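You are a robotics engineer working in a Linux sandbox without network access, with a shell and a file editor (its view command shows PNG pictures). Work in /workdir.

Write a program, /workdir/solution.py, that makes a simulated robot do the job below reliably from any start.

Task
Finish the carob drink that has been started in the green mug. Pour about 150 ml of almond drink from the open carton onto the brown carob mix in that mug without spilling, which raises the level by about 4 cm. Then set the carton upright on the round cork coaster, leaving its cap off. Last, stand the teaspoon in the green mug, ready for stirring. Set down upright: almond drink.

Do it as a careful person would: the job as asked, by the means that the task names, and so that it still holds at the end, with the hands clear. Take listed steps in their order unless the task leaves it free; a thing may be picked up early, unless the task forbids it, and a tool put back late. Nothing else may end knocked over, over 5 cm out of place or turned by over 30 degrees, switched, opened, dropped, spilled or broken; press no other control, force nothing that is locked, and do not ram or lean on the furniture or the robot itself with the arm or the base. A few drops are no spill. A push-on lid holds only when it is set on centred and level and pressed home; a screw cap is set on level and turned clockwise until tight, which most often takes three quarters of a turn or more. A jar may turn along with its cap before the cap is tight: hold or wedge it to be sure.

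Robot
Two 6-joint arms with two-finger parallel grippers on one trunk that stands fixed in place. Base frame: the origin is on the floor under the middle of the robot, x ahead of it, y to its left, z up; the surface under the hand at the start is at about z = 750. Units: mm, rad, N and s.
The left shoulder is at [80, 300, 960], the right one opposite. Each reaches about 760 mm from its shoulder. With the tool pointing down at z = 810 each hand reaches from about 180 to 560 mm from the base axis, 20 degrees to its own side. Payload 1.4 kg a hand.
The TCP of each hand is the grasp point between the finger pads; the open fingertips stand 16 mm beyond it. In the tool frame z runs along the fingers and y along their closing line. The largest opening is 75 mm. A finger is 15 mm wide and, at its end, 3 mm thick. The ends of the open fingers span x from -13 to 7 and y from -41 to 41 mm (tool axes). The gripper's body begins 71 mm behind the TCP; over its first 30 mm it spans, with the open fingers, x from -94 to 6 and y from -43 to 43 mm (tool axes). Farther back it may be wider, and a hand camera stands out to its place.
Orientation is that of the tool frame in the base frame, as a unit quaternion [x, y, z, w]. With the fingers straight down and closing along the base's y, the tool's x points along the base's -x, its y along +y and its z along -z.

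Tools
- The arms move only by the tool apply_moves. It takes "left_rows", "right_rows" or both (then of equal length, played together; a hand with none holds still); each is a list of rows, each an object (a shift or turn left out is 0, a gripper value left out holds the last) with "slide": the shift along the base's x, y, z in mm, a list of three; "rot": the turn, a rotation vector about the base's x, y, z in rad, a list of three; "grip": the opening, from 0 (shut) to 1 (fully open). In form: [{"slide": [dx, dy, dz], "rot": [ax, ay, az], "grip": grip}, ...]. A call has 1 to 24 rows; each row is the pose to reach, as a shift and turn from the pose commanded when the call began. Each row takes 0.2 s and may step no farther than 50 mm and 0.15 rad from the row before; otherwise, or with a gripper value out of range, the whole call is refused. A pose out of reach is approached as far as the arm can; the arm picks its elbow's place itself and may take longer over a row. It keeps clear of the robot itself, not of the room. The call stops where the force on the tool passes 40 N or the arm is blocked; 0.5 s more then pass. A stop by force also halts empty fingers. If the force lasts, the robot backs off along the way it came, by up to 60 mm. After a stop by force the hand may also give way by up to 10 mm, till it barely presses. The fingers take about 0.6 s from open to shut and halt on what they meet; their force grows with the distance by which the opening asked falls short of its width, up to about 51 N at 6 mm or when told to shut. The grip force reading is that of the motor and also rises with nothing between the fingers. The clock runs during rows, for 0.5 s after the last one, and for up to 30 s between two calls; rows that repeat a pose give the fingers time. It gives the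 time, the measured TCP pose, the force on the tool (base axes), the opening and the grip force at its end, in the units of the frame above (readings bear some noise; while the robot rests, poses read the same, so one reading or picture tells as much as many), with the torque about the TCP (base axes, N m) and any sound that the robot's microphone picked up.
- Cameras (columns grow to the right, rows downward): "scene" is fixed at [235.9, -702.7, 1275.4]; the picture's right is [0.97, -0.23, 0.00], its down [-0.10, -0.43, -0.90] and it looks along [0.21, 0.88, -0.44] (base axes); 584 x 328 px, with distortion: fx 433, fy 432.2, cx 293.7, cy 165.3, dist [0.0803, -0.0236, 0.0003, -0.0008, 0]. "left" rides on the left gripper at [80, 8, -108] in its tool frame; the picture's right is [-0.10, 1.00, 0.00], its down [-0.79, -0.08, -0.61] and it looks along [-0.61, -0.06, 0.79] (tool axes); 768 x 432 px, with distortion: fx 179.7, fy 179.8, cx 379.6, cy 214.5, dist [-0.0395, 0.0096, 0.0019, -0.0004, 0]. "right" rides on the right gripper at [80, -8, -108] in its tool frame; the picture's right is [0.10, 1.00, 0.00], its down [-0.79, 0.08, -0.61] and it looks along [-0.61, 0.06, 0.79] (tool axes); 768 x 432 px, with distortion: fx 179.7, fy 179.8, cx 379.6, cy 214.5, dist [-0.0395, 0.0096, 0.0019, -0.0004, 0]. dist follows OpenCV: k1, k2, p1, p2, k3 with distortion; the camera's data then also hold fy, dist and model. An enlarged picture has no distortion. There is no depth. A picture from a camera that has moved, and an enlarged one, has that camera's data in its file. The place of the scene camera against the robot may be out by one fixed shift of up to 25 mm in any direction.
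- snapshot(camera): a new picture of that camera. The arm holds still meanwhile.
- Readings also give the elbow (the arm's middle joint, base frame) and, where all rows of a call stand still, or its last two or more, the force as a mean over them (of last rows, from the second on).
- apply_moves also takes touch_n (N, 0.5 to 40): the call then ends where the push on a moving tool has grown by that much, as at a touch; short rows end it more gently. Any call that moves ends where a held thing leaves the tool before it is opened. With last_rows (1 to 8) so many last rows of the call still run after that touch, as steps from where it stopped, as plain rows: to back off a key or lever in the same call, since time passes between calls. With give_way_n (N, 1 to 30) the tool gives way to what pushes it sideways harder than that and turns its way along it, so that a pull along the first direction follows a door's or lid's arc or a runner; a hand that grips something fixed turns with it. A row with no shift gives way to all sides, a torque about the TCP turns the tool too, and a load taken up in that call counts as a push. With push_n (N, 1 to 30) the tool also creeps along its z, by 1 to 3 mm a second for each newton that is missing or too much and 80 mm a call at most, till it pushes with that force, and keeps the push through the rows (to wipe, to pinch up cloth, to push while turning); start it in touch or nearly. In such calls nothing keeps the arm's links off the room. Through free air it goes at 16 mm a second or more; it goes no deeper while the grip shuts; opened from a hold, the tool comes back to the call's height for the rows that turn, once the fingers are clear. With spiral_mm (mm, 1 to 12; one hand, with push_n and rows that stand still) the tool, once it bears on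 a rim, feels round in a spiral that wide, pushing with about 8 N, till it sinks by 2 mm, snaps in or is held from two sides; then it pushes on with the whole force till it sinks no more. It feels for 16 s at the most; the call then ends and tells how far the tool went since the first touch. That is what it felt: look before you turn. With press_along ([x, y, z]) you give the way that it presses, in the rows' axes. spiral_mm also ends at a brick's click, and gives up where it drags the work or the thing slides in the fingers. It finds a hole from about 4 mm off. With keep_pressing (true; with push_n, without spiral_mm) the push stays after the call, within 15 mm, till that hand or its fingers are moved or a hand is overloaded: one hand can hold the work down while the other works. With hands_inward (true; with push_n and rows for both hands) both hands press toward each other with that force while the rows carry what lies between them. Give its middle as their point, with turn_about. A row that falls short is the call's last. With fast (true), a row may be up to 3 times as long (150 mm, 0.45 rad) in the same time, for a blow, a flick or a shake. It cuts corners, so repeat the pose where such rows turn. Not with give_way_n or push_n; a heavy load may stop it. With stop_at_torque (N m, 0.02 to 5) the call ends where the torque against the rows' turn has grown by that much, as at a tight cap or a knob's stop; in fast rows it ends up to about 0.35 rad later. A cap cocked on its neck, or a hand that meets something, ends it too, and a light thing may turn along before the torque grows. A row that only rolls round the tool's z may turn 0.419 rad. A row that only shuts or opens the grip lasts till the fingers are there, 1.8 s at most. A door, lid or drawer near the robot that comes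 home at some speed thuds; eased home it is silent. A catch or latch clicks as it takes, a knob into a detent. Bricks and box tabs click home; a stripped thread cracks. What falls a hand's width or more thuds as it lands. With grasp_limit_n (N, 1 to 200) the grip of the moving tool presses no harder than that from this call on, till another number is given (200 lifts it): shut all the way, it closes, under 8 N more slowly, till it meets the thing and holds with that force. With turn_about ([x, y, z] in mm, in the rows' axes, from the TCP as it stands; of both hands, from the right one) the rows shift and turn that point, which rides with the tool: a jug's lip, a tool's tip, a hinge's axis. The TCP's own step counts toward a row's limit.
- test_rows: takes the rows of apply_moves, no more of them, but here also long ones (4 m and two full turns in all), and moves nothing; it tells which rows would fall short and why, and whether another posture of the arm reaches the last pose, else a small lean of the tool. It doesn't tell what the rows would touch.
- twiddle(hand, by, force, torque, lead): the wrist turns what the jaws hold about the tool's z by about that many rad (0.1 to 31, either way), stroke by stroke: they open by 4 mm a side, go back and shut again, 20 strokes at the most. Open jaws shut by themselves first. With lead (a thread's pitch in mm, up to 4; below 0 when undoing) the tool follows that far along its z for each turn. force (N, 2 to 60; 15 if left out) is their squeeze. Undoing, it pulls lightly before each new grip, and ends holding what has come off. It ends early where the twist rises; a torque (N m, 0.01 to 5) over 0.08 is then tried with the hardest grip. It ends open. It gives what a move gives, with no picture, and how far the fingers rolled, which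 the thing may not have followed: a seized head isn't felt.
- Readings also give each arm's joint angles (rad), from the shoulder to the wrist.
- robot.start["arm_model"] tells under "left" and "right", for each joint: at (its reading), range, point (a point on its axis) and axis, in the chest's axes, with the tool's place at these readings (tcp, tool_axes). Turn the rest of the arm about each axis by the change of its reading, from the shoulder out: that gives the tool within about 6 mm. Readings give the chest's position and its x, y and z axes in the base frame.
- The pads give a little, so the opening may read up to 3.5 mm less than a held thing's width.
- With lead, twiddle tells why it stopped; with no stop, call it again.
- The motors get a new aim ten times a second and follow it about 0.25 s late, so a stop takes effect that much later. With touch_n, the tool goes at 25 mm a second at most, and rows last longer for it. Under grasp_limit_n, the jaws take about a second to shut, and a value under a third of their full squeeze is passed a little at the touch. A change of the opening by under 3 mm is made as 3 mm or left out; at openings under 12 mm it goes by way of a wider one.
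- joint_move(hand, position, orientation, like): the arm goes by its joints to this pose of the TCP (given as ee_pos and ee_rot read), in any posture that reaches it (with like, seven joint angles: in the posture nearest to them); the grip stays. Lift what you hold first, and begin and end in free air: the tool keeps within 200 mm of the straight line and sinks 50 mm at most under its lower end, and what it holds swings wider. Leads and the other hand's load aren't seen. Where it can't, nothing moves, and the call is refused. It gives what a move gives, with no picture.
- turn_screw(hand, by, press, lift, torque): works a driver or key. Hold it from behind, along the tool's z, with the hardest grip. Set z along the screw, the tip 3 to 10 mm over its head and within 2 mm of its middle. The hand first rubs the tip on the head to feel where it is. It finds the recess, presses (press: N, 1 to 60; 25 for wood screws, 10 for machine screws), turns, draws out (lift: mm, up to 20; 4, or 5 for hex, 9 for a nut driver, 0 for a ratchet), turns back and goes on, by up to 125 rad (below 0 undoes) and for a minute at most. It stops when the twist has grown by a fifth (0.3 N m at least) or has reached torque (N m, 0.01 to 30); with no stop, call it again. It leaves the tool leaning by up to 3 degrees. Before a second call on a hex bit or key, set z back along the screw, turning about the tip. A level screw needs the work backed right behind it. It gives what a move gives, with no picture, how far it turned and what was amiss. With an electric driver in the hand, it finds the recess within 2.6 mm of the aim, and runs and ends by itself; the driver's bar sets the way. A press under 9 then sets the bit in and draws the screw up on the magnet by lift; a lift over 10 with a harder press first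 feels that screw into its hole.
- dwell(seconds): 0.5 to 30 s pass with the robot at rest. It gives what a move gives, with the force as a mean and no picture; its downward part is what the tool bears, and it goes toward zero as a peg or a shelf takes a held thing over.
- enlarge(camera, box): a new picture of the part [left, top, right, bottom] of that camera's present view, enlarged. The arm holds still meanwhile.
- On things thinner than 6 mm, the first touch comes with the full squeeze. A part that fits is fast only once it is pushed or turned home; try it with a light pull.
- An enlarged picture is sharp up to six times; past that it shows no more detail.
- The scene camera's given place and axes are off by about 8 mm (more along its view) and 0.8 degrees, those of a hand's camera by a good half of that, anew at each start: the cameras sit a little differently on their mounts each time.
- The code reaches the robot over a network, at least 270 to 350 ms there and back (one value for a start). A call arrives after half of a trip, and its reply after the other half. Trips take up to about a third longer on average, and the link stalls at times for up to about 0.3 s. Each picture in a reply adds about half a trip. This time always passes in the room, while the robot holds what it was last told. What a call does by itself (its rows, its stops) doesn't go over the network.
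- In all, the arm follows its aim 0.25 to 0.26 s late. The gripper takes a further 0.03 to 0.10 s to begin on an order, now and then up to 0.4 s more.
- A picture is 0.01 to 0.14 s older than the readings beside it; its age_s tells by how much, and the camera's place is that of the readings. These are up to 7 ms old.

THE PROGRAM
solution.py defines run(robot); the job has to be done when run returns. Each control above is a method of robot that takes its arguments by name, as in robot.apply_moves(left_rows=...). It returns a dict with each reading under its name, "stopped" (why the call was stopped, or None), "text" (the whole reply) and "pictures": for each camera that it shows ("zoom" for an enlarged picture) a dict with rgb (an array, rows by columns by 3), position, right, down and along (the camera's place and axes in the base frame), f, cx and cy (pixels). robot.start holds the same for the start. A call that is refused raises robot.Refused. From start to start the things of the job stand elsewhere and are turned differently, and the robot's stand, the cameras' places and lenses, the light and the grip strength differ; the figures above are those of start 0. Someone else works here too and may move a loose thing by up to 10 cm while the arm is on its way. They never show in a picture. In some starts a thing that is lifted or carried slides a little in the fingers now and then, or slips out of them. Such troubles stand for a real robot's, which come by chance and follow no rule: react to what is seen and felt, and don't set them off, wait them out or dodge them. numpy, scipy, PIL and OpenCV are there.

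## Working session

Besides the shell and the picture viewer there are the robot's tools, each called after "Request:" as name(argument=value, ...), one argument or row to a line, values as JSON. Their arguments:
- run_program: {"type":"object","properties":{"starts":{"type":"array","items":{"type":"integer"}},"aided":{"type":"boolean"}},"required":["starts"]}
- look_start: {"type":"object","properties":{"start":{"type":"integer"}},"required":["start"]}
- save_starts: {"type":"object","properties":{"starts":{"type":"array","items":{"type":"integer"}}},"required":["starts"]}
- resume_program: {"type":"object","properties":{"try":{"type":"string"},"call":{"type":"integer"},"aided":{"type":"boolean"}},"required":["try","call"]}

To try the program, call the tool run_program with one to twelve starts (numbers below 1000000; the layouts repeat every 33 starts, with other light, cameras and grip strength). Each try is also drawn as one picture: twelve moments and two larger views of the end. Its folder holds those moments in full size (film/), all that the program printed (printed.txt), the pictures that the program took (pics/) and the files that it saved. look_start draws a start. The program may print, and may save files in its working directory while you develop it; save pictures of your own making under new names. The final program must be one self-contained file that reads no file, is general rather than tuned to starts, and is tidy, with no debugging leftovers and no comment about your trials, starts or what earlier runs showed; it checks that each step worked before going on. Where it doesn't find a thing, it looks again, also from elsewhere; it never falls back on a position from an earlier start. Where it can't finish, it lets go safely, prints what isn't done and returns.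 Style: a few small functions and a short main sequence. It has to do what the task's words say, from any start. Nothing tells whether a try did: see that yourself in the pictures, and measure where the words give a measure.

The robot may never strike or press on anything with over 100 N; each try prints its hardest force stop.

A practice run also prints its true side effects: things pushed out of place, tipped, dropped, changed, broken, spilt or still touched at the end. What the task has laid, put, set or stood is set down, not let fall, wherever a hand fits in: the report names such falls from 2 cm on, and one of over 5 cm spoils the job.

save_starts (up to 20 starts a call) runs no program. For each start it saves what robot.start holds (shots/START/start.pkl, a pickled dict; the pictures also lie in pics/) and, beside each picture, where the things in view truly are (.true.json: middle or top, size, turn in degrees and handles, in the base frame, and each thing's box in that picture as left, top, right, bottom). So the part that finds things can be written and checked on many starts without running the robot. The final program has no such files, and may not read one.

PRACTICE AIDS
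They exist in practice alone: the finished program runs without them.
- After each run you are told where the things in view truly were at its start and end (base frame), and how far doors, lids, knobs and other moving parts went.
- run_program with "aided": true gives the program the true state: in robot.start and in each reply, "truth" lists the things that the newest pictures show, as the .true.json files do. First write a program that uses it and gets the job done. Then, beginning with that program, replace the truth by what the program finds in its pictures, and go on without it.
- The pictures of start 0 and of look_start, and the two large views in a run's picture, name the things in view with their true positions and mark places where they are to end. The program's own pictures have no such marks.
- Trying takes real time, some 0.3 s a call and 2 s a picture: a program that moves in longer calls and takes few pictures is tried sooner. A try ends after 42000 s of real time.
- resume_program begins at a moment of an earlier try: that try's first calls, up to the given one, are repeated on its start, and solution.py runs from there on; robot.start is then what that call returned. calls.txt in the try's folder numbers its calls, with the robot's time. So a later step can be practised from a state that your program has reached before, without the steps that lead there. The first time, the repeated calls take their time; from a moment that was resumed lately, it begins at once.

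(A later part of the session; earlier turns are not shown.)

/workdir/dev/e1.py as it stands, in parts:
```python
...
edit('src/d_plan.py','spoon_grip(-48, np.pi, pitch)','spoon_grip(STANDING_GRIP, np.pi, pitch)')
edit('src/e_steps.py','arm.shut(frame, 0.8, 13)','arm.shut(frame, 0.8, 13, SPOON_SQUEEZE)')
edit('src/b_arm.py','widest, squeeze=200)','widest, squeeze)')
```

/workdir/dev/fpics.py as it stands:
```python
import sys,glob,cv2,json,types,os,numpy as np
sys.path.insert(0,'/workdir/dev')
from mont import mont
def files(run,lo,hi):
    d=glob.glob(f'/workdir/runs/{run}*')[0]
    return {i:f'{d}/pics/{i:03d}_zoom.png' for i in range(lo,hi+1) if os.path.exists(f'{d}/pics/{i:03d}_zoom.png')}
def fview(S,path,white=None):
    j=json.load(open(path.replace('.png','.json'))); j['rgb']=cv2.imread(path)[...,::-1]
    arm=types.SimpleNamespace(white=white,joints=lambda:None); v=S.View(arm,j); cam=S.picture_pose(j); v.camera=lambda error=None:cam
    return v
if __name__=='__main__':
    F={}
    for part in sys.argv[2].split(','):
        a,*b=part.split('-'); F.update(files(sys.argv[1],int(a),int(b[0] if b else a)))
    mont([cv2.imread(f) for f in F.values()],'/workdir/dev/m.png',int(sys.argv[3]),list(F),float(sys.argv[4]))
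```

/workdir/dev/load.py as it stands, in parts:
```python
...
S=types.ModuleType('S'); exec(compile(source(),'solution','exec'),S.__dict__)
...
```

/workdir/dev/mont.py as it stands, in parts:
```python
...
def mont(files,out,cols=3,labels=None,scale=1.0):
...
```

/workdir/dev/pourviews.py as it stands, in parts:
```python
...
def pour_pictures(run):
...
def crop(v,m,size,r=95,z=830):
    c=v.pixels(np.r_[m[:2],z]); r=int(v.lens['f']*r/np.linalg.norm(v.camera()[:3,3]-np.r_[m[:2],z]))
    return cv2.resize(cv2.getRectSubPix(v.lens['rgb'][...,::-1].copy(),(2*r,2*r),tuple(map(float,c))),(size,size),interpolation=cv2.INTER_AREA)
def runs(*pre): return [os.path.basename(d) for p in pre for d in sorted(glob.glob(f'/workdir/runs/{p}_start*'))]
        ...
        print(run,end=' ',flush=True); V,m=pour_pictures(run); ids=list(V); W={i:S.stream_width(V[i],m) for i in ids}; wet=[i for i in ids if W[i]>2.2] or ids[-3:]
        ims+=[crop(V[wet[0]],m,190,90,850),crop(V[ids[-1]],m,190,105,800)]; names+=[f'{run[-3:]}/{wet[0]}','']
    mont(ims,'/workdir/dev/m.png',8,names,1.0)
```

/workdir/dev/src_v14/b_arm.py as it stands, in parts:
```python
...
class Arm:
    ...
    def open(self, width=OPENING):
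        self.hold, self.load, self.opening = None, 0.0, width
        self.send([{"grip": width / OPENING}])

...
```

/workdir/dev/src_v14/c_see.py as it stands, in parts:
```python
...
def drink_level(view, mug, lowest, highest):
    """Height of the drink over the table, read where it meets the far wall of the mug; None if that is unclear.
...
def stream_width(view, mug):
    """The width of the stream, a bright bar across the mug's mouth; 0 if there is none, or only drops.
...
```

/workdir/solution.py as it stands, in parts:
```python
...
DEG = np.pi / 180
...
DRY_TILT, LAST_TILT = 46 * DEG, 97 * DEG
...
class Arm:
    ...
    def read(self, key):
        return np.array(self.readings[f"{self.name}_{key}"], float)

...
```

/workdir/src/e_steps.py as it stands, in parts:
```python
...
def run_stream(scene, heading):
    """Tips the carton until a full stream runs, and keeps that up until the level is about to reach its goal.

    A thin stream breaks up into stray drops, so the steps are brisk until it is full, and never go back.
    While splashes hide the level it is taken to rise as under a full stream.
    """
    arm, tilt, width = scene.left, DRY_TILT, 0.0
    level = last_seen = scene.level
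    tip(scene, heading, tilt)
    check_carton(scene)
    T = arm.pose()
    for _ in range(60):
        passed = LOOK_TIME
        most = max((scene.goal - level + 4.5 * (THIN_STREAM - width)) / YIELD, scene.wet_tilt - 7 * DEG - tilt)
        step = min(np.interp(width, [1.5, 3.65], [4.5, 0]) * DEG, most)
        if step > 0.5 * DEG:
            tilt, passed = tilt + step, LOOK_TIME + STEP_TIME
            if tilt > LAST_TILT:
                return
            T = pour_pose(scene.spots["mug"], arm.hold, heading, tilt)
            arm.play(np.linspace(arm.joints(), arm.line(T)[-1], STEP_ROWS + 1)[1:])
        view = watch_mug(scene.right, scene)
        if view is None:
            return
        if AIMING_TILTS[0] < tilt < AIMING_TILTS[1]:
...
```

Request:
run_program(
  starts=[447,448,449,450,451,452,453,454,455,456,457,458],
)

```text
start 447: the program ran to its end; ended at 271 s after 155 calls; force stops 0; side effects: none; picture: runs/071_start447/film.png
truly, at the start (base frame, mm): almond drink carton middle [386.0, 211.0, 851.0], turned -136.0 degrees; mug middle [444.0, 29.0, 797.0], turned 10.0 degrees; coaster middle [652.0, 221.0, 753.0], turned -100.0 degrees; teaspoon middle [604.0, -133.0, 757.0], turned 37.0 degrees; lid middle [450.0, 470.0, 755.0], turned -90.0 degrees; lid middle [735.0, 367.0, 849.0], turned -75.0 degrees; carob jar middle [735.0, 367.0, 801.0], turned -75.0 degrees; napkin middle [661.0, -426.0, 752.0], its own corners [[589.0, -341.0, 751.0], [586.0, -353.0, 752.0], [594.0, -350.0, 753.0], [596.0, -349.0, 755.0]], 27% lying open; kitchen scale tare button middle [572.0, 591.0, 769.0], slid to -0.0 (shut 0.0, open 2.0); small dish middle [775.0, 131.0, 763.0], turned -90.0 degrees; small dish middle [735.0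, -253.0, 763.0], turned -90.0 degrees; kitchen scale middle [655.0, 650.0, 759.0], turned -87.0 degrees
truly, at the end (base frame, mm): almond drink carton middle [655.0, 220.0, 857.0], turned 173.0 degrees; mug middle [444.0, 29.0, 797.0], turned 10.0 degrees; coaster middle [652.0, 221.0, 753.0], turned -100.0 degrees; teaspoon middle [438.0, 43.0, 820.0], turned -141.0 degrees; lid middle [450.0, 470.0, 755.0], turned -90.0 degrees
truly, parts that move: kitchen scale tare button slides from 0 (shut) to 2 (open) mm: -0 at the start, -0 to -0 on the way, -0 at the end; syrup bottle flip lid turns from 0 (shut) to 150 (open) degrees: -0 at the start, -0 to -0 on the way, -0 at the end
Done: the level has risen by 40 mm, the carton is on the coaster and the spoon stands in the mug.

start 448: the program ran to its end; ended at 257 s after 140 calls; force stops 0; side effects: none; picture: runs/071_start448/film.png
truly, at the start (base frame, mm): almond drink carton middle [399.0, 209.0, 851.0], turned 21.0 degrees; mug middle [471.0, 38.0, 797.0], turned 151.0 degrees; coaster middle [538.0, 203.0, 753.0], turned -39.0 degrees; teaspoon middle [277.0, -59.0, 757.0], turned 105.0 degrees; lid middle [625.0, 375.0, 849.0], turned -75.0 degrees; carob jar middle [625.0, 375.0, 801.0], turned -75.0 degrees; napkin middle [511.0, -476.0, 752.0], its own corners [[439.0, -391.0, 751.0], [436.0, -403.0, 752.0], [444.0, -400.0, 753.0], [446.0, -399.0, 755.0]], 27% lying open; small dish middle [664.0, 140.0, 763.0], turned -90.0 degrees; small dish middle [625.0, -245.0, 763.0], turned -90.0 degrees; kitchen scale tare button middle [422.0, 541.0, 769.0], slid to -0.0 (shut 0.0, open 2.0); kitchen scale middle [505.0, 600.0, 759.0], turned -87.0 degrees; syrup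 bottle middle [865.0, 220.0, 833.0], turned -96.0 degrees; syrup bottle flip lid middle [865.0, 220.0, 921.0], turned to -0.0 degrees (shut 0.0, open 150.0); painted mug middle [740.0, 2.0, 801.0], turned -90.0 degrees; lid middle [840.0, 530.0, 859.0], turned -82.0 degrees; lid middle [870.0, 115.0, 844.0], turned -80.0 degrees
truly, at the end (base frame, mm): almond drink carton middle [540.0, 198.0, 857.0], turned -11.0 degrees; mug middle [471.0, 38.0, 797.0], turned 151.0 degrees; coaster middle [538.0, 203.0, 753.0], turned -39.0 degrees; teaspoon middle [503.0, 41.0, 820.0], turned -137.0 degrees; lid middle [300.0, 420.0, 755.0], turned -90.0 degrees; kitchen scale tare button middle [422.0, 541.0, 769.0], slid to -0.0 (shut 0.0, open 2.0)
truly, parts that move: kitchen scale tare button slides from 0 (shut) to 2 (open) mm: -0 at the start, -0 to -0 on the way, -0 at the end; syrup bottle flip lid turns from 0 (shut) to 150 (open) degrees: -0 at the start, -0 to -0 on the way, -0 at the end
Done: the level has risen by 46 mm, the carton is on the coaster and the spoon stands in the mug.

start 449: the program ran to its end; ended at 301 s after 163 calls; force stops 0; side effects: none; picture: runs/071_start449/film.png
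truly, at the start (base frame, mm): almond drink carton middle [458.0, 291.0, 851.0], turned -76.0 degrees; mug middle [385.0, 138.0, 797.0], turned -130.0 degrees; coaster middle [643.0, 265.0, 753.0], turned -87.0 degrees; teaspoon middle [447.0, -176.0, 757.0], turned -123.0 degrees; lid middle [350.0, 420.0, 755.0], turned -90.0 degrees; napkin middle [561.0, -476.0, 752.0], its own corners [[489.0, -391.0, 751.0], [486.0, -403.0, 752.0], [494.0, -400.0, 753.0], [496.0, -399.0, 755.0]], 27% lying open; small dish middle [669.0, -245.0, 763.0], turned -90.0 degrees; kitchen scale tare button middle [472.0, 541.0, 769.0], slid to -0.0 (shut 0.0, open 2.0); lid middle [669.0, 375.0, 849.0], turned -75.0 degrees; carob jar middle [669.0, 375.0, 801.0], turned -75.0 degrees; kitchen scale middle [555.0, 600.0, 759.0], turned -87.0 degrees
truly, at the end (base frame, mm): almond drink carton middle [645.0, 259.0, 857.0], turned -3.0 degrees; mug middle [385.0, 138.0, 797.0], turned -130.0 degrees; coaster middle [643.0, 265.0, 753.0], turned -87.0 degrees; teaspoon middle [393.0, 174.0, 821.0], turned -102.0 degrees; lid middle [350.0, 420.0, 755.0], turned -90.0 degrees; kitchen scale tare button middle [472.0, 541.0, 769.0], slid to -0.0 (shut 0.0, open 2.0)
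truly, parts that move: kitchen scale tare button slides from 0 (shut) to 2 (open) mm: -0 at the start, -0 to -0 on the way, -0 at the end; syrup bottle flip lid turns from 0 (shut) to 150 (open) degrees: -0 at the start, -0 to -0 on the way, -0 at the end
Done: the level has risen by 48 mm, the carton is on the coaster and the spoon stands in the mug.

start 450: the program ran to its end; ended at 223 s after 125 calls; force stops 0; side effects: none; picture: runs/071_start450/film.png
truly, at the start (base frame, mm): almond drink carton middle [461.0, 271.0, 851.0], turned 159.0 degrees; mug middle [426.0, 38.0, 797.0], turned 45.0 degrees; coaster middle [592.0, 109.0, 753.0], turned 69.0 degrees; teaspoon middle [313.0, -229.0, 757.0], turned -146.0 degrees; lid middle [400.0, 420.0, 755.0], turned -90.0 degrees; napkin middle [611.0, -476.0, 752.0], its own corners [[539.0, -391.0, 751.0], [536.0, -403.0, 752.0], [544.0, -400.0, 753.0], [546.0, -399.0, 755.0]], 27% lying open; small dish middle [685.0, -294.0, 763.0], turned -90.0 degrees; kitchen scale tare button middle [522.0, 541.0, 769.0], slid to -0.0 (shut 0.0, open 2.0); lid middle [685.0, 326.0, 849.0], turned -75.0 degrees; carob jar middle [685.0, 326.0, 801.0], turned -75.0 degrees; kitchen scale middle [605.0, 600.0, 759.0], turned -87.0 degrees
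truly, at the end (base frame, mm): almond drink carton middle [590.0, 110.0, 857.0], turned 161.0 degrees; mug middle [426.0, 38.0, 797.0], turned 45.0 degrees; coaster middle [592.0, 109.0, 753.0], turned 69.0 degrees; teaspoon middle [423.0, 38.0, 818.0], turned -137.0 degrees; lid middle [400.0, 420.0, 755.0], turned -90.0 degrees
truly, parts that move: kitchen scale tare button slides from 0 (shut) to 2 (open) mm: -0 at the start, -0 to -0 on the way, -0 at the end; syrup bottle flip lid turns from 0 (shut) to 150 (open) degrees: -0 at the start, -0 to -0 on the way, -0 at the end
Done: the level has risen by 40 mm, the carton is on the coaster and the spoon stands in the mug.

start 451: the program ran to its end; ended at 220 s after 124 calls; force stops 0; side effects: none; picture: runs/071_start451/film.png
truly, at the start (base frame, mm): almond drink carton middle [413.0, 233.0, 851.0], turned -25.0 degrees; mug middle [403.0, 5.0, 797.0], turned 69.0 degrees; coaster middle [595.0, 213.0, 753.0], turned 100.0 degrees; teaspoon middle [485.0, -257.0, 757.0], turned 131.0 degrees; lid middle [400.0, 320.0, 755.0], turned -90.0 degrees; kitchen scale tare button middle [522.0, 441.0, 769.0], slid to -0.0 (shut 0.0, open 2.0); lid middle [721.0, 275.0, 849.0], turned -75.0 degrees; carob jar middle [721.0, 275.0, 801.0], turned -75.0 degrees; kitchen scale middle [605.0, 500.0, 759.0], turned -87.0 degrees; small dish middle [721.0, -345.0, 763.0], turned -90.0 degrees; napkin middle [611.0, -576.0, 752.0], its own corners [[539.0, -491.0, 751.0], [536.0, -503.0, 752.0], [544.0, -500.0, 753.0], [546.0, -499.0, 755.0]], 27% lying open; small dish middle [760.0, 40.0, 763.0], turned -90.0 degrees
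truly, at the end (base frame, mm): almond drink carton middle [591.0, 211.0, 857.0], turned -9.0 degrees; mug middle [403.0, 5.0, 797.0], turned 69.0 degrees; coaster middle [595.0, 213.0, 753.0], turned 100.0 degrees; teaspoon middle [408.0, 7.0, 821.0], turned -137.0 degrees; lid middle [400.0, 320.0, 755.0], turned -90.0 degrees; kitchen scale tare button middle [522.0, 441.0, 769.0], slid to -0.0 (shut 0.0, open 2.0)
truly, parts that move: kitchen scale tare button slides from 0 (shut) to 2 (open) mm: -0 at the start, -0 to -0 on the way, -0 at the end; syrup bottle flip lid turns from 0 (shut) to 150 (open) degrees: -0 at the start, -0 to -0 on the way, -0 at the end
Done: the level has risen by 41 mm, the carton is on the coaster and the spoon stands in the mug.

start 452: the program ran to its end; ended at 269 s after 147 calls; force stops 0; side effects: none; picture: runs/071_start452/film.png
truly, at the start (base frame, mm): almond drink carton middle [416.0, 268.0, 851.0], turned -147.0 degrees; mug middle [545.0, 20.0, 797.0], turned 89.0 degrees; coaster middle [572.0, 192.0, 753.0], turned 77.0 degrees; teaspoon middle [340.0, -144.0, 757.0], turned 70.0 degrees; lid middle [654.0, 325.0, 849.0], turned -75.0 degrees; lid middle [400.0, 370.0, 755.0], turned -90.0 degrees; carob jar middle [654.0, 325.0, 801.0], turned -75.0 degrees; kitchen scale tare button middle [522.0, 491.0, 769.0], slid to -0.0 (shut 0.0, open 2.0); small dish middle [654.0, -295.0, 763.0], turned -90.0 degrees; kitchen scale middle [605.0, 550.0, 759.0], turned -87.0 degrees; small dish middle [694.0, 90.0, 763.0], turned -90.0 degrees; napkin middle [611.0, -526.0, 752.0], its own corners [[539.0, -441.0, 751.0], [536.0, -453.0, 752.0], [544.0, -450.0, 753.0], [546.0,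 -449.0, 755.0]], 27% lying open; lid middle [869.0, 480.0, 859.0], turned -82.0 degrees; syrup bottle flip lid middle [894.0, 170.0, 921.0], turned to -0.0 degrees (shut 0.0, open 150.0); syrup bottle middle [894.0, 170.0, 833.0], turned -96.0 degrees; almonds jar middle [869.0, 480.0, 806.0], turned -82.0 degrees
truly, at the end (base frame, mm): almond drink carton middle [573.0, 189.0, 857.0], turned 169.0 degrees; mug middle [545.0, 20.0, 797.0], turned 89.0 degrees; coaster middle [572.0, 192.0, 753.0], turned 77.0 degrees; teaspoon middle [562.0, 14.0, 820.0], turned -137.0 degrees; lid middle [400.0, 370.0, 755.0], turned -90.0 degrees; kitchen scale tare button middle [522.0, 491.0, 769.0], slid to -0.0 (shut 0.0, open 2.0); lid middle [654.0, 325.0, 849.0], turned -75.0 degrees
truly, parts that move: kitchen scale tare button slides from 0 (shut) to 2 (open) mm: -0 at the start, -0 to -0 on the way, -0 at the end; syrup bottle flip lid turns from 0 (shut) to 150 (open) degrees: -0 at the start, -0 to -0 on the way, -0 at the end
stand_spoon: the right hand lost what it held
Done: the level has risen by 38 mm, the carton is on the coaster and the spoon stands in the mug.

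start 453: the program ran to its end; ended at 280 s after 155 calls; force stops 0; side effects: none; picture: runs/071_start453/film.png
truly, at the start (base frame, mm): almond drink carton middle [447.0, 139.0, 851.0], turned 59.0 degrees; mug middle [603.0, -38.0, 797.0], turned 3.0 degrees; coaster middle [588.0, 72.0, 753.0], turned -174.0 degrees; teaspoon middle [428.0, -51.0, 757.0], turned 105.0 degrees; lid middle [400.0, 370.0, 755.0], turned -90.0 degrees; kitchen scale tare button middle [522.0, 491.0, 769.0], slid to -0.0 (shut 0.0, open 2.0); lid middle [685.0, 264.0, 849.0], turned -75.0 degrees; carob jar middle [685.0, 264.0, 801.0], turned -75.0 degrees; small dish middle [685.0, -356.0, 763.0], turned -90.0 degrees; napkin middle [611.0, -526.0, 752.0], its own corners [[539.0, -441.0, 751.0], [536.0, -453.0, 752.0], [544.0, -450.0, 753.0], [546.0, -449.0, 755.0]], 27% lying open; kitchen scale middle [605.0, 550.0, 759.0], turned -87.0 degrees; small dish middle [725.0, 29.0, 763.0], turned -90.0 degrees
truly, at the end (base frame, mm): almond drink carton middle [579.0, 72.0, 857.0], turned -22.0 degrees; mug middle [603.0, -38.0, 797.0], turned 3.0 degrees; coaster middle [588.0, 72.0, 753.0], turned -174.0 degrees; teaspoon middle [600.0, -28.0, 819.0], turned -149.0 degrees; lid middle [400.0, 370.0, 755.0], turned -90.0 degrees; kitchen scale tare button middle [522.0, 491.0, 769.0], slid to -0.0 (shut 0.0, open 2.0)
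truly, parts that move: kitchen scale tare button slides from 0 (shut) to 2 (open) mm: -0 at the start, -0 to -0 on the way, -0 at the end; syrup bottle flip lid turns from 0 (shut) to 150 (open) degrees: -0 at the start, -0 to -0 on the way, -0 at the end
pour_drink: the left hand lost what it held
Done: the level has risen by 39 mm, the carton is on the coaster and the spoon stands in the mug.

start 454: the program ran to its end; ended at 278 s after 148 calls; force stops 0; side effects: none; picture: runs/071_start454/film.png
truly, at the start (base frame, mm): almond drink carton middle [483.0, 217.0, 851.0], turned 152.0 degrees; mug middle [382.0, 76.0, 797.0], turned 107.0 degrees; coaster middle [544.0, 47.0, 753.0], turned -160.0 degrees; teaspoon middle [491.0, -199.0, 757.0], turned -156.0 degrees; lid middle [350.0, 370.0, 755.0], turned -90.0 degrees; small dish middle [635.0, -334.0, 763.0], turned -90.0 degrees; kitchen scale tare button middle [472.0, 491.0, 769.0], slid to -0.0 (shut 0.0, open 2.0); napkin middle [561.0, -526.0, 752.0], its own corners [[489.0, -441.0, 751.0], [486.0, -453.0, 752.0], [494.0, -450.0, 753.0], [496.0, -449.0, 755.0]], 27% lying open; lid middle [635.0, 286.0, 849.0], turned -75.0 degrees; carob jar middle [635.0, 286.0, 801.0], turned -75.0 degrees; kitchen scale middle [555.0, 550.0, 759.0], turned -87.0 degrees; painted mug middle [750.0, -87.0, 801.0], turned -90.0 degrees
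truly, at the end (base frame, mm): almond drink carton middle [551.0, 48.0, 857.0], turned 124.0 degrees; mug middle [382.0, 76.0, 797.0], turned 107.0 degrees; coaster middle [544.0, 47.0, 753.0], turned -160.0 degrees; teaspoon middle [399.0, 75.0, 820.0], turned -126.0 degrees; lid middle [350.0, 370.0, 755.0], turned -90.0 degrees; kitchen scale tare button middle [472.0, 491.0, 769.0], slid to -0.0 (shut 0.0, open 2.0)
truly, parts that move: kitchen scale tare button slides from 0 (shut) to 2 (open) mm: -0 at the start, -0 to -0 on the way, -0 at the end; syrup bottle flip lid turns from 0 (shut) to 150 (open) degrees: -0 at the start, -0 to -0 on the way, -0 at the end
Done: the level has risen by 41 mm, the carton is on the coaster and the spoon stands in the mug.

start 455: the program ran to its end; ended at 327 s after 176 calls; force stops 0; side effects: none; picture: runs/071_start455/film.png
truly, at the start (base frame, mm): almond drink carton middle [396.0, 131.0, 851.0], turned 69.0 degrees; mug middle [450.0, 18.0, 797.0], turned 175.0 degrees; coaster middle [544.0, 218.0, 753.0], turned -164.0 degrees; teaspoon middle [370.0, -293.0, 757.0], turned 7.0 degrees; lid middle [400.0, 320.0, 755.0], turned -90.0 degrees; kitchen scale tare button middle [522.0, 441.0, 769.0], slid to -0.0 (shut 0.0, open 2.0); lid middle [685.0, 238.0, 849.0], turned -75.0 degrees; carob jar middle [685.0, 238.0, 801.0], turned -75.0 degrees; kitchen scale middle [605.0, 500.0, 759.0], turned -87.0 degrees; small dish middle [685.0, -382.0, 763.0], turned -90.0 degrees; napkin middle [611.0, -576.0, 752.0], its own corners [[539.0, -491.0, 751.0], [536.0, -503.0, 752.0], [544.0, -500.0, 753.0], [546.0, -499.0, 755.0]], 27% lying open; painted mug middle [800.0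, -135.0, 801.0], turned -90.0 degrees
truly, at the end (base frame, mm): almond drink carton middle [542.0, 218.0, 857.0], turned -18.0 degrees; mug middle [450.0, 18.0, 797.0], turned 175.0 degrees; coaster middle [544.0, 218.0, 753.0], turned -164.0 degrees; teaspoon middle [481.0, 31.0, 821.0], turned -168.0 degrees; lid middle [400.0, 320.0, 755.0], turned -90.0 degrees; kitchen scale tare button middle [522.0, 441.0, 769.0], slid to -0.0 (shut 0.0, open 2.0)
truly, parts that move: kitchen scale tare button slides from 0 (shut) to 2 (open) mm: -0 at the start, -0 to -0 on the way, -0 at the end; syrup bottle flip lid turns from 0 (shut) to 150 (open) degrees: -0 at the start, -0 to -0 on the way, -0 at the end
Done: the level has risen by 36 mm, the carton is on the coaster and the spoon stands in the mug.

start 456: the program ran to its end; ended at 574 s after 330 calls; force stops 0; side effects: none; picture: runs/071_start456/film.png
truly, at the start (base frame, mm): almond drink carton middle [476.0, 183.0, 851.0], turned -10.0 degrees; mug middle [503.0, 33.0, 797.0], turned 102.0 degrees; coaster middle [609.0, 192.0, 753.0], turned 27.0 degrees; teaspoon middle [526.0, -219.0, 757.0], turned 7.0 degrees; lid middle [400.0, 370.0, 755.0], turned -90.0 degrees; kitchen scale tare button middle [522.0, 491.0, 769.0], slid to -0.0 (shut 0.0, open 2.0); lid middle [724.0, 325.0, 849.0], turned -75.0 degrees; napkin middle [611.0, -526.0, 752.0], its own corners [[539.0, -441.0, 751.0], [536.0, -453.0, 752.0], [544.0, -450.0, 753.0], [546.0, -449.0, 755.0]], 27% lying open; carob jar middle [724.0, 325.0, 801.0], turned -75.0 degrees; small dish middle [724.0, -295.0, 763.0], turned -90.0 degrees; kitchen scale middle [605.0, 550.0, 759.0], turned -87.0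 degrees; small dish middle [764.0, 90.0, 763.0], turned -90.0 degrees
truly, at the end (base frame, mm): almond drink carton middle [609.0, 191.0, 857.0], turned -11.0 degrees; mug middle [503.0, 33.0, 797.0], turned 102.0 degrees; coaster middle [609.0, 192.0, 753.0], turned 27.0 degrees; teaspoon middle [520.0, 32.0, 820.0], turned -139.0 degrees; lid middle [400.0, 370.0, 755.0], turned -90.0 degrees; kitchen scale tare button middle [522.0, 491.0, 769.0], slid to -0.0 (shut 0.0, open 2.0)
truly, parts that move: kitchen scale tare button slides from 0 (shut) to 2 (open) mm: -0 at the start, -0 to -0 on the way, -0 at the end; syrup bottle flip lid turns from 0 (shut) to 150 (open) degrees: -0 at the start, -0 to -0 on the way, -0 at the end
stand_spoon: the right hand lost what it held
stand_spoon: the right hand lost what it held
stand_spoon: the right hand lost what it held
Done: the level has risen by 41 mm, the carton is on the coaster and the spoon stands in the mug.

start 457: the program ran to its end; ended at 224 s after 127 calls; force stops 0; side effects: none; picture: runs/071_start457/film.png
truly, at the start (base frame, mm): almond drink carton middle [518.0, 119.0, 851.0], turned -37.0 degrees; mug middle [520.0, -17.0, 797.0], turned -69.0 degrees; coaster middle [659.0, 103.0, 753.0], turned -78.0 degrees; teaspoon middle [355.0, -156.0, 757.0], turned 148.0 degrees; lid middle [500.0, 320.0, 755.0], turned -90.0 degrees; lid middle [748.0, 275.0, 849.0], turned -75.0 degrees; carob jar middle [748.0, 275.0, 801.0], turned -75.0 degrees; small dish middle [748.0, -345.0, 763.0], turned -90.0 degrees; kitchen scale middle [705.0, 500.0, 759.0], turned -87.0 degrees; napkin middle [711.0, -576.0, 752.0], its own corners [[639.0, -491.0, 751.0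], [636.0, -503.0, 752.0], [644.0, -500.0, 753.0], [646.0, -499.0, 755.0]], 27% lying open
truly, at the end (base frame, mm): almond drink carton middle [668.0, 104.0, 857.0], turned -17.0 degrees; mug middle [520.0, -17.0, 797.0], turned -69.0 degrees; coaster middle [659.0, 103.0, 753.0], turned -78.0 degrees; teaspoon middle [531.0, 12.0, 820.0], turned -145.0 degrees
truly, parts that move: syrup bottle flip lid turns from 0 (shut) to 150 (open) degrees: -0 at the start, -0 to -0 on the way, -0 at the end
Done: the level has risen by 43 mm, the carton is on the coaster and the spoon stands in the mug.

start 458: the program ran to its end; ended at 316 s after 177 calls; force stops 0; side effects: none; picture: runs/071_start458/film.png
truly, at the start (base frame, mm): almond drink carton middle [346.0, 130.0, 851.0], turned 60.0 degrees; mug middle [425.0, -61.0, 797.0], turned -126.0 degrees; coaster middle [436.0, 228.0, 753.0], turned -45.0 degrees; teaspoon middle [495.0, -199.0, 757.0], turned 33.0 degrees; lid middle [462.0, 356.0, 849.0], turned -30.0 degrees; carob jar middle [462.0, 356.0, 801.0], turned -30.0 degrees; kitchen scale tare button middle [270.0, 398.0, 769.0], slid to -0.0 (shut 0.0, open 2.0); lid middle [269.0, 226.0, 755.0], turned -45.0 degrees; kitchen scale middle [286.0, 499.0, 759.0], turned -42.0 degrees; small dish middle [655.0, 217.0, 763.0], turned -45.0 degrees; lid middle [504.0, 617.0, 859.0], turned -37.0 degrees; almonds jar middle [504.0, 617.0, 806.0], turned -37.0 degrees; syrup bottle flip lid middle [741.0, 416.0, 921.0], turned to -0.0 degrees (shut 0.0, open 150.0); syrup bottle middle [741.0, 416.0, 833.0], turned -51.0 degrees; lid middle [819.0, 345.0, 844.0], turned -35.0 degrees; painted mug middle [807.0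, 173.0, 801.0], turned -45.0 degrees
truly, at the end (base frame, mm): almond drink carton middle [440.0, 227.0, 857.0], turned 170.0 degrees; mug middle [425.0, -61.0, 797.0], turned -126.0 degrees; coaster middle [436.0, 228.0, 753.0], turned -45.0 degrees; teaspoon middle [454.0, -39.0, 820.0], turned -159.0 degrees; lid middle [462.0, 356.0, 849.0], turned -30.0 degrees; carob jar middle [462.0, 356.0, 801.0], turned -30.0 degrees; lid middle [504.0, 617.0, 859.0], turned -37.0 degrees; kitchen scale tare button middle [270.0, 398.0, 769.0], slid to -0.0 (shut 0.0, open 2.0); kitchen scale middle [286.0, 499.0, 759.0], turned -42.0 degrees
truly, parts that move: kitchen scale tare button slides from 0 (shut) to 2 (open) mm: -0 at the start, -0 to -0 on the way, -0 at the end; syrup bottle flip lid turns from 0 (shut) to 150 (open) degrees: -0 at the start, -0 to -0 on the way, -0 at the end
Done: the level has risen by 47 mm, the carton is on the coaster and the spoon stands in the mug.
```

```bash
cd /workdir/dev; cat > t15.py <<'E'
from pourviews import *
import gc
ims=[];names=[]
for run in runs(*sys.argv[1:]):
    V,m=pour_pictures(run); ids=list(V); W={i:round(float(S.stream_width(V[i],m)),1) for i in ids}
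    wet=[i for i in ids if W[i]>2.2] or ids[-3:]; k=max(ids.index(wet[0])-1,0)
    calls=[l.split() for l in open(f'/workdir/runs/{run}/calls.txt') if l[0].isdigit()]
    print(run,[(i,W[i],S.drink_level(V[i],m,10,85)) for i in [ids[0]]+ids[k:]])
    ims+=[crop(V[wet[min(1,len(wet)-1)]],m,250,115,815),crop(V[ids[-1]],m,250,125,800)]; names+=[f'{run[-3:]}','']
    del V; gc.collect()
mont(ims,'/workdir/dev/m.png',6,names,1.0)
E
python3 t15.py 071 | sed 's/np.float64//g; s/[()]//g'
```

```text
071_start447 [55, 0.0, 28.008640232195116, 81, 0.0, 29.29161985033558, 83, 3.5, 32.489919462488494, 85, 0.0, 36.409449045607005, 88, 4.2, 46.581666347751955, 89, 4.1, 46.66751947958576, 90, 4.0, 51.603248204215426, 91, 3.8, 53.10810992213331, 92, 3.8, 53.97615469399857, 93, 3.2, 57.144260212823184, 95, 3.8, 64.83232932131267, 98, 0.0, 67.58221542964324]
071_start448 [55, 0.0, 26.44383568602049, 78, 0.0, 27.20831747313237, 80, 3.2, 30.900293779387773, 82, 3.0, 37.15219086142128, 85, 2.8, 44.192463673500455, 87, 3.5, 54.192931495728416, 88, 4.0, 56.52238186452968, 89, 3.0, 60.00315498556117, 90, 0.0, 60.122011841265845, 93, 3.0, 67.42999094826439, 95, 0.0, 70.68288233312049]
071_start449 [55, 0.0, 28.824106339670124, 78, 0.0, 30.384000067449914, 81, 3.2, 36.85839295573694, 83, 3.0, 45.15726545539678, 85, 3.2, 54.74693605425926, 88, 0.0, 63.8800639669395, 90, 3.2, 71.33705172080468, 93, 0.0, 75.48958564765626]
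071_start450 [55, 0.0, 24.828602137642324, 80, 0.0, 24.201970794074768, 82, 3.0, 29.252650855450916, 84, 3.8, 40.833564499375264, 85, 3.0, 43.34785941333514, 88, 3.0, 52.190264138428375, 90, 3.2, 63.16297595939262, 93, 0.0, 66.43373515066632]
071_start451 [55, 0.0, 29.195859209371697, 80, 0.0, 30.389932732185457, 82, 3.5, 31.67336199433603, 85, 0.0, 36.92770780682153, 87, 4.2, 47.22829507731412, 88, 4.2, 49.419194696541176, 89, 3.5, 52.54470216663843, 90, 3.5, 54.113661144691186, 93, 3.5, 63.80317690821771, 95, 0.0, 68.01544590761665]
071_start452 [55, 0.0, 23.80983695181412, 78, 0.0, 24.999497195120853, 80, 4.6, 29.214063779285794, 81, 4.8, 32.58594224262697, 82, 3.4, 33.99778781752375, 84, 2.2, 41.80062456011615, 87, 3.5, 55.07354365428567, 88, 4.0, 54.631621301898264, 89, 4.8, 58.86281530271939, 92, 0.0, 63.409183786596046, 94, 0.0, 63.219550948981805]
071_start453 [94, 0.0, 27.749359340535054, 117, 0.0, 30.600312981873913, 119, 2.5, 30.586530636522724, 121, 5.0, 49.58670169050218, 122, 4.5, 48.368998627337156, 123, 4.2, None, 124, 4.0, 56.21850112405103, 125, 4.0, 58.752375519860266, 126, 3.6, 58.970421454939384, 127, 0.0, 61.79509280732242, 130, 2.8, 69.3980391127407, 132, 0.0, 65.9536677299708]
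071_start454 [55, 0.0, 19.00772351313995, 80, 0.0, 19.69786303301028, 82, 3.2, 27.25962207291954, 85, 3.0, 37.446546029554135, 87, 3.2, 48.11631213264505, 89, 3.0, 57.30923024477, 92, 0.0, 61.1448731432027]
071_start455 [72, 0.0, 25.0510503541837, 94, 0.0, 29.035949148952426, 96, 4.0, 29.918750836442793, 97, 3.5, 30.388028321375305, 98, 3.2, 31.1748424331191, 101, 2.8, None, 103, 3.2, 43.824178411814, 105, 3.5, 59.14320235898725, 106, 3.2, 61.93445980236635, 109, 0.0, 60.39910755963607]
071_start456 [55, 0.0, 29.135136094632013, 80, 0.0, 29.802154695086216, 82, 4.0, 41.29733878862073, 83, 4.0, 45.11081083306819, 84, 4.0, 47.15432156527666, 86, 4.2, 49.561847366149955, 87, 3.5, 52.35627636208622, 89, 3.2, 60.18846606917738, 91, 2.8, 67.87146626605076, 94, 0.0, 70.12644670430988]
071_start457 [55, 0.0, 28.722668636030768, 77, 0.0, 29.878705403783208, 80, 3.8, 29.62218345494818, 81, 0.0, 29.442300610482864, 83, 4.0, 32.76076535652531, 84, 3.5, 35.85473580517114, 85, 4.0, 37.3954724134473, 86, 3.2, 39.215152837240886, 89, 2.8, 48.94576922087057, 91, 3.5, 58.38333470037218, 93, 3.0, 68.58605466566631, 96, 0.0, 72.84328494970288, 98, 0.0, 72.76857770772999]
071_start458 [72, 0.0, 23.66596918047968, 96, 0.0, 25.657361513296394, 99, 2.8, 26.73286596053757, 101, 3.2, 36.19580787060252, 103, 2.8, 46.078378843197285, 106, 2.5, 56.79607949581013, 108, 2.2, 68.247109746221, 110, 0.0, 72.39918043744304]
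```

View /workdir/dev/m.png

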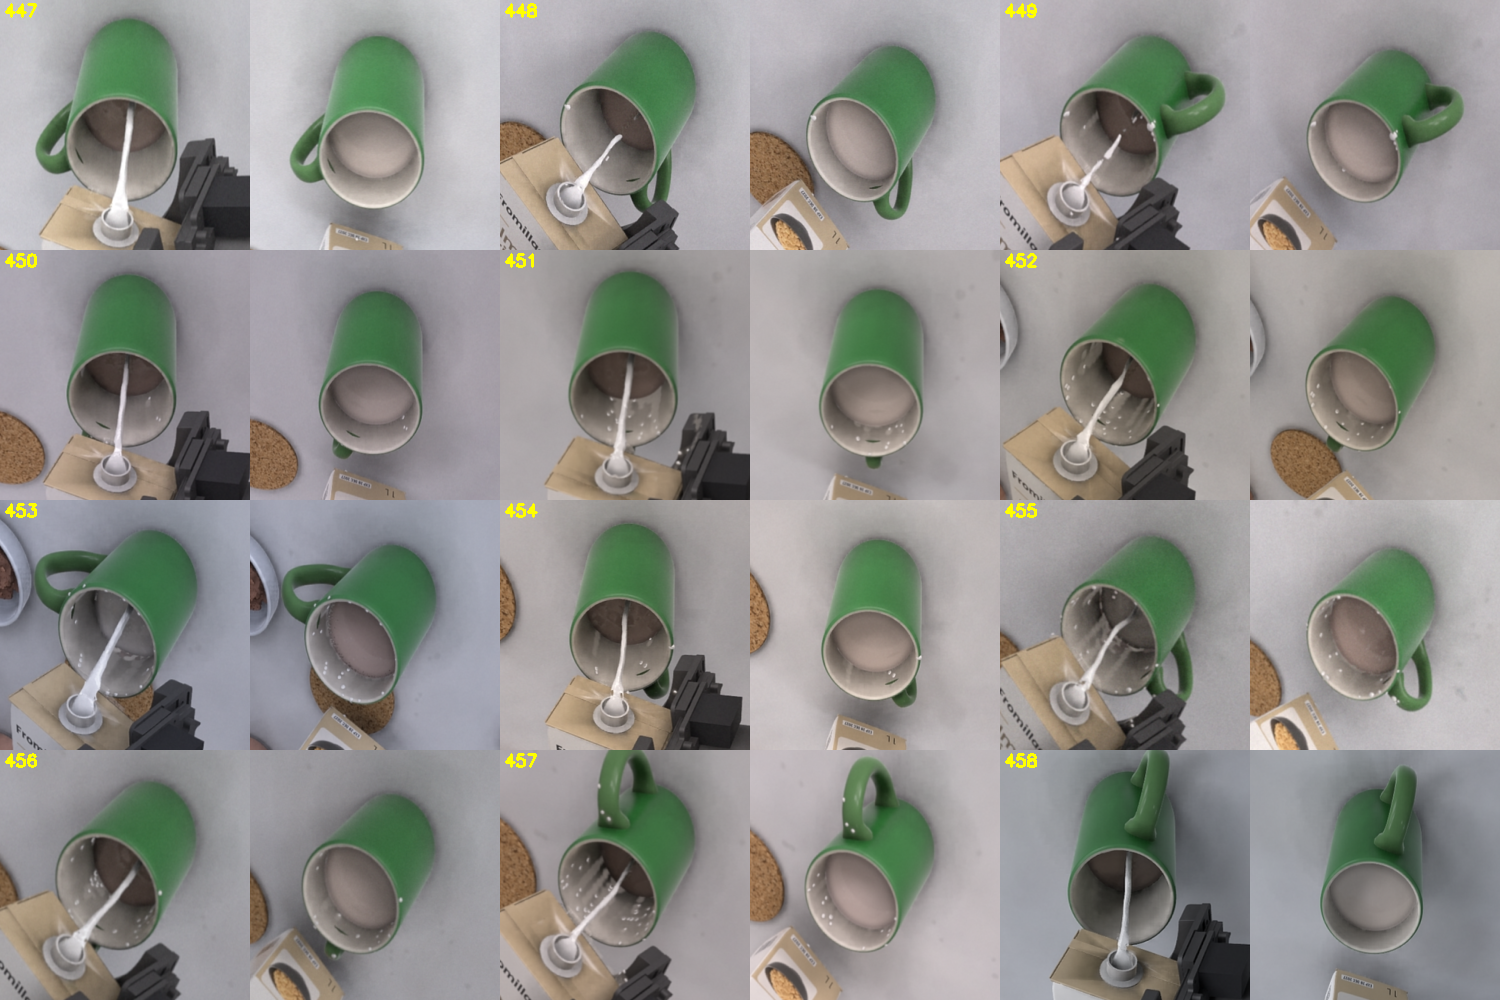

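```bash
cd /workdir; python3 - <<'E'
p='src/e_steps.py'; s=open(p).read()
def rep(a,b):
    global s
    assert s.count(a)==1,a; s=s.replace(a,b)
rep('''    While splashes hide the level it is taken to rise as under a full stream.
''','''    Close to the goal a step would let too much run unwatched, so the stream is first given a few looks to finish.
    While splashes hide the level it is taken to rise as under a full stream.
''')
rep('arm, tilt, width = scene.left, DRY_TILT, 0.0','arm, tilt, width, patience = scene.left, DRY_TILT, 0.0, 4')
rep('''        if step > 0.5 * DEG:
''','''        if step > 0.5 * DEG and most < 1.1 * DEG and patience:
            patience -= 1
        elif step > 0.5 * DEG:
''')
open(p,'w').write(s)
E
cat src/[a-y]_*.py > solution.py; python3 dev/lint.py solution.py | grep -v "unused local"; awk 'length>125' solution.py; python3 -c "import solution"; diff <(cat dev/src_v14/[a-y]_*.py) solution.py; mkdir -p dev/src_v15; cp src/*.py dev/src_v15
```

```text
lines 1692 prints 7 open( 1
1364a1365
>     Close to the goal a step would let too much run unwatched, so the stream is first given a few looks to finish.
1367c1368
<     arm, tilt, width = scene.left, DRY_TILT, 0.0
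---
>     arm, tilt, width, patience = scene.left, DRY_TILT, 0.0, 4
1376c1377,1379
<         if step > 0.5 * DEG:
---
>         if step > 0.5 * DEG and most < 1.1 * DEG and patience:
>             patience -= 1
>         elif step > 0.5 * DEG:
```

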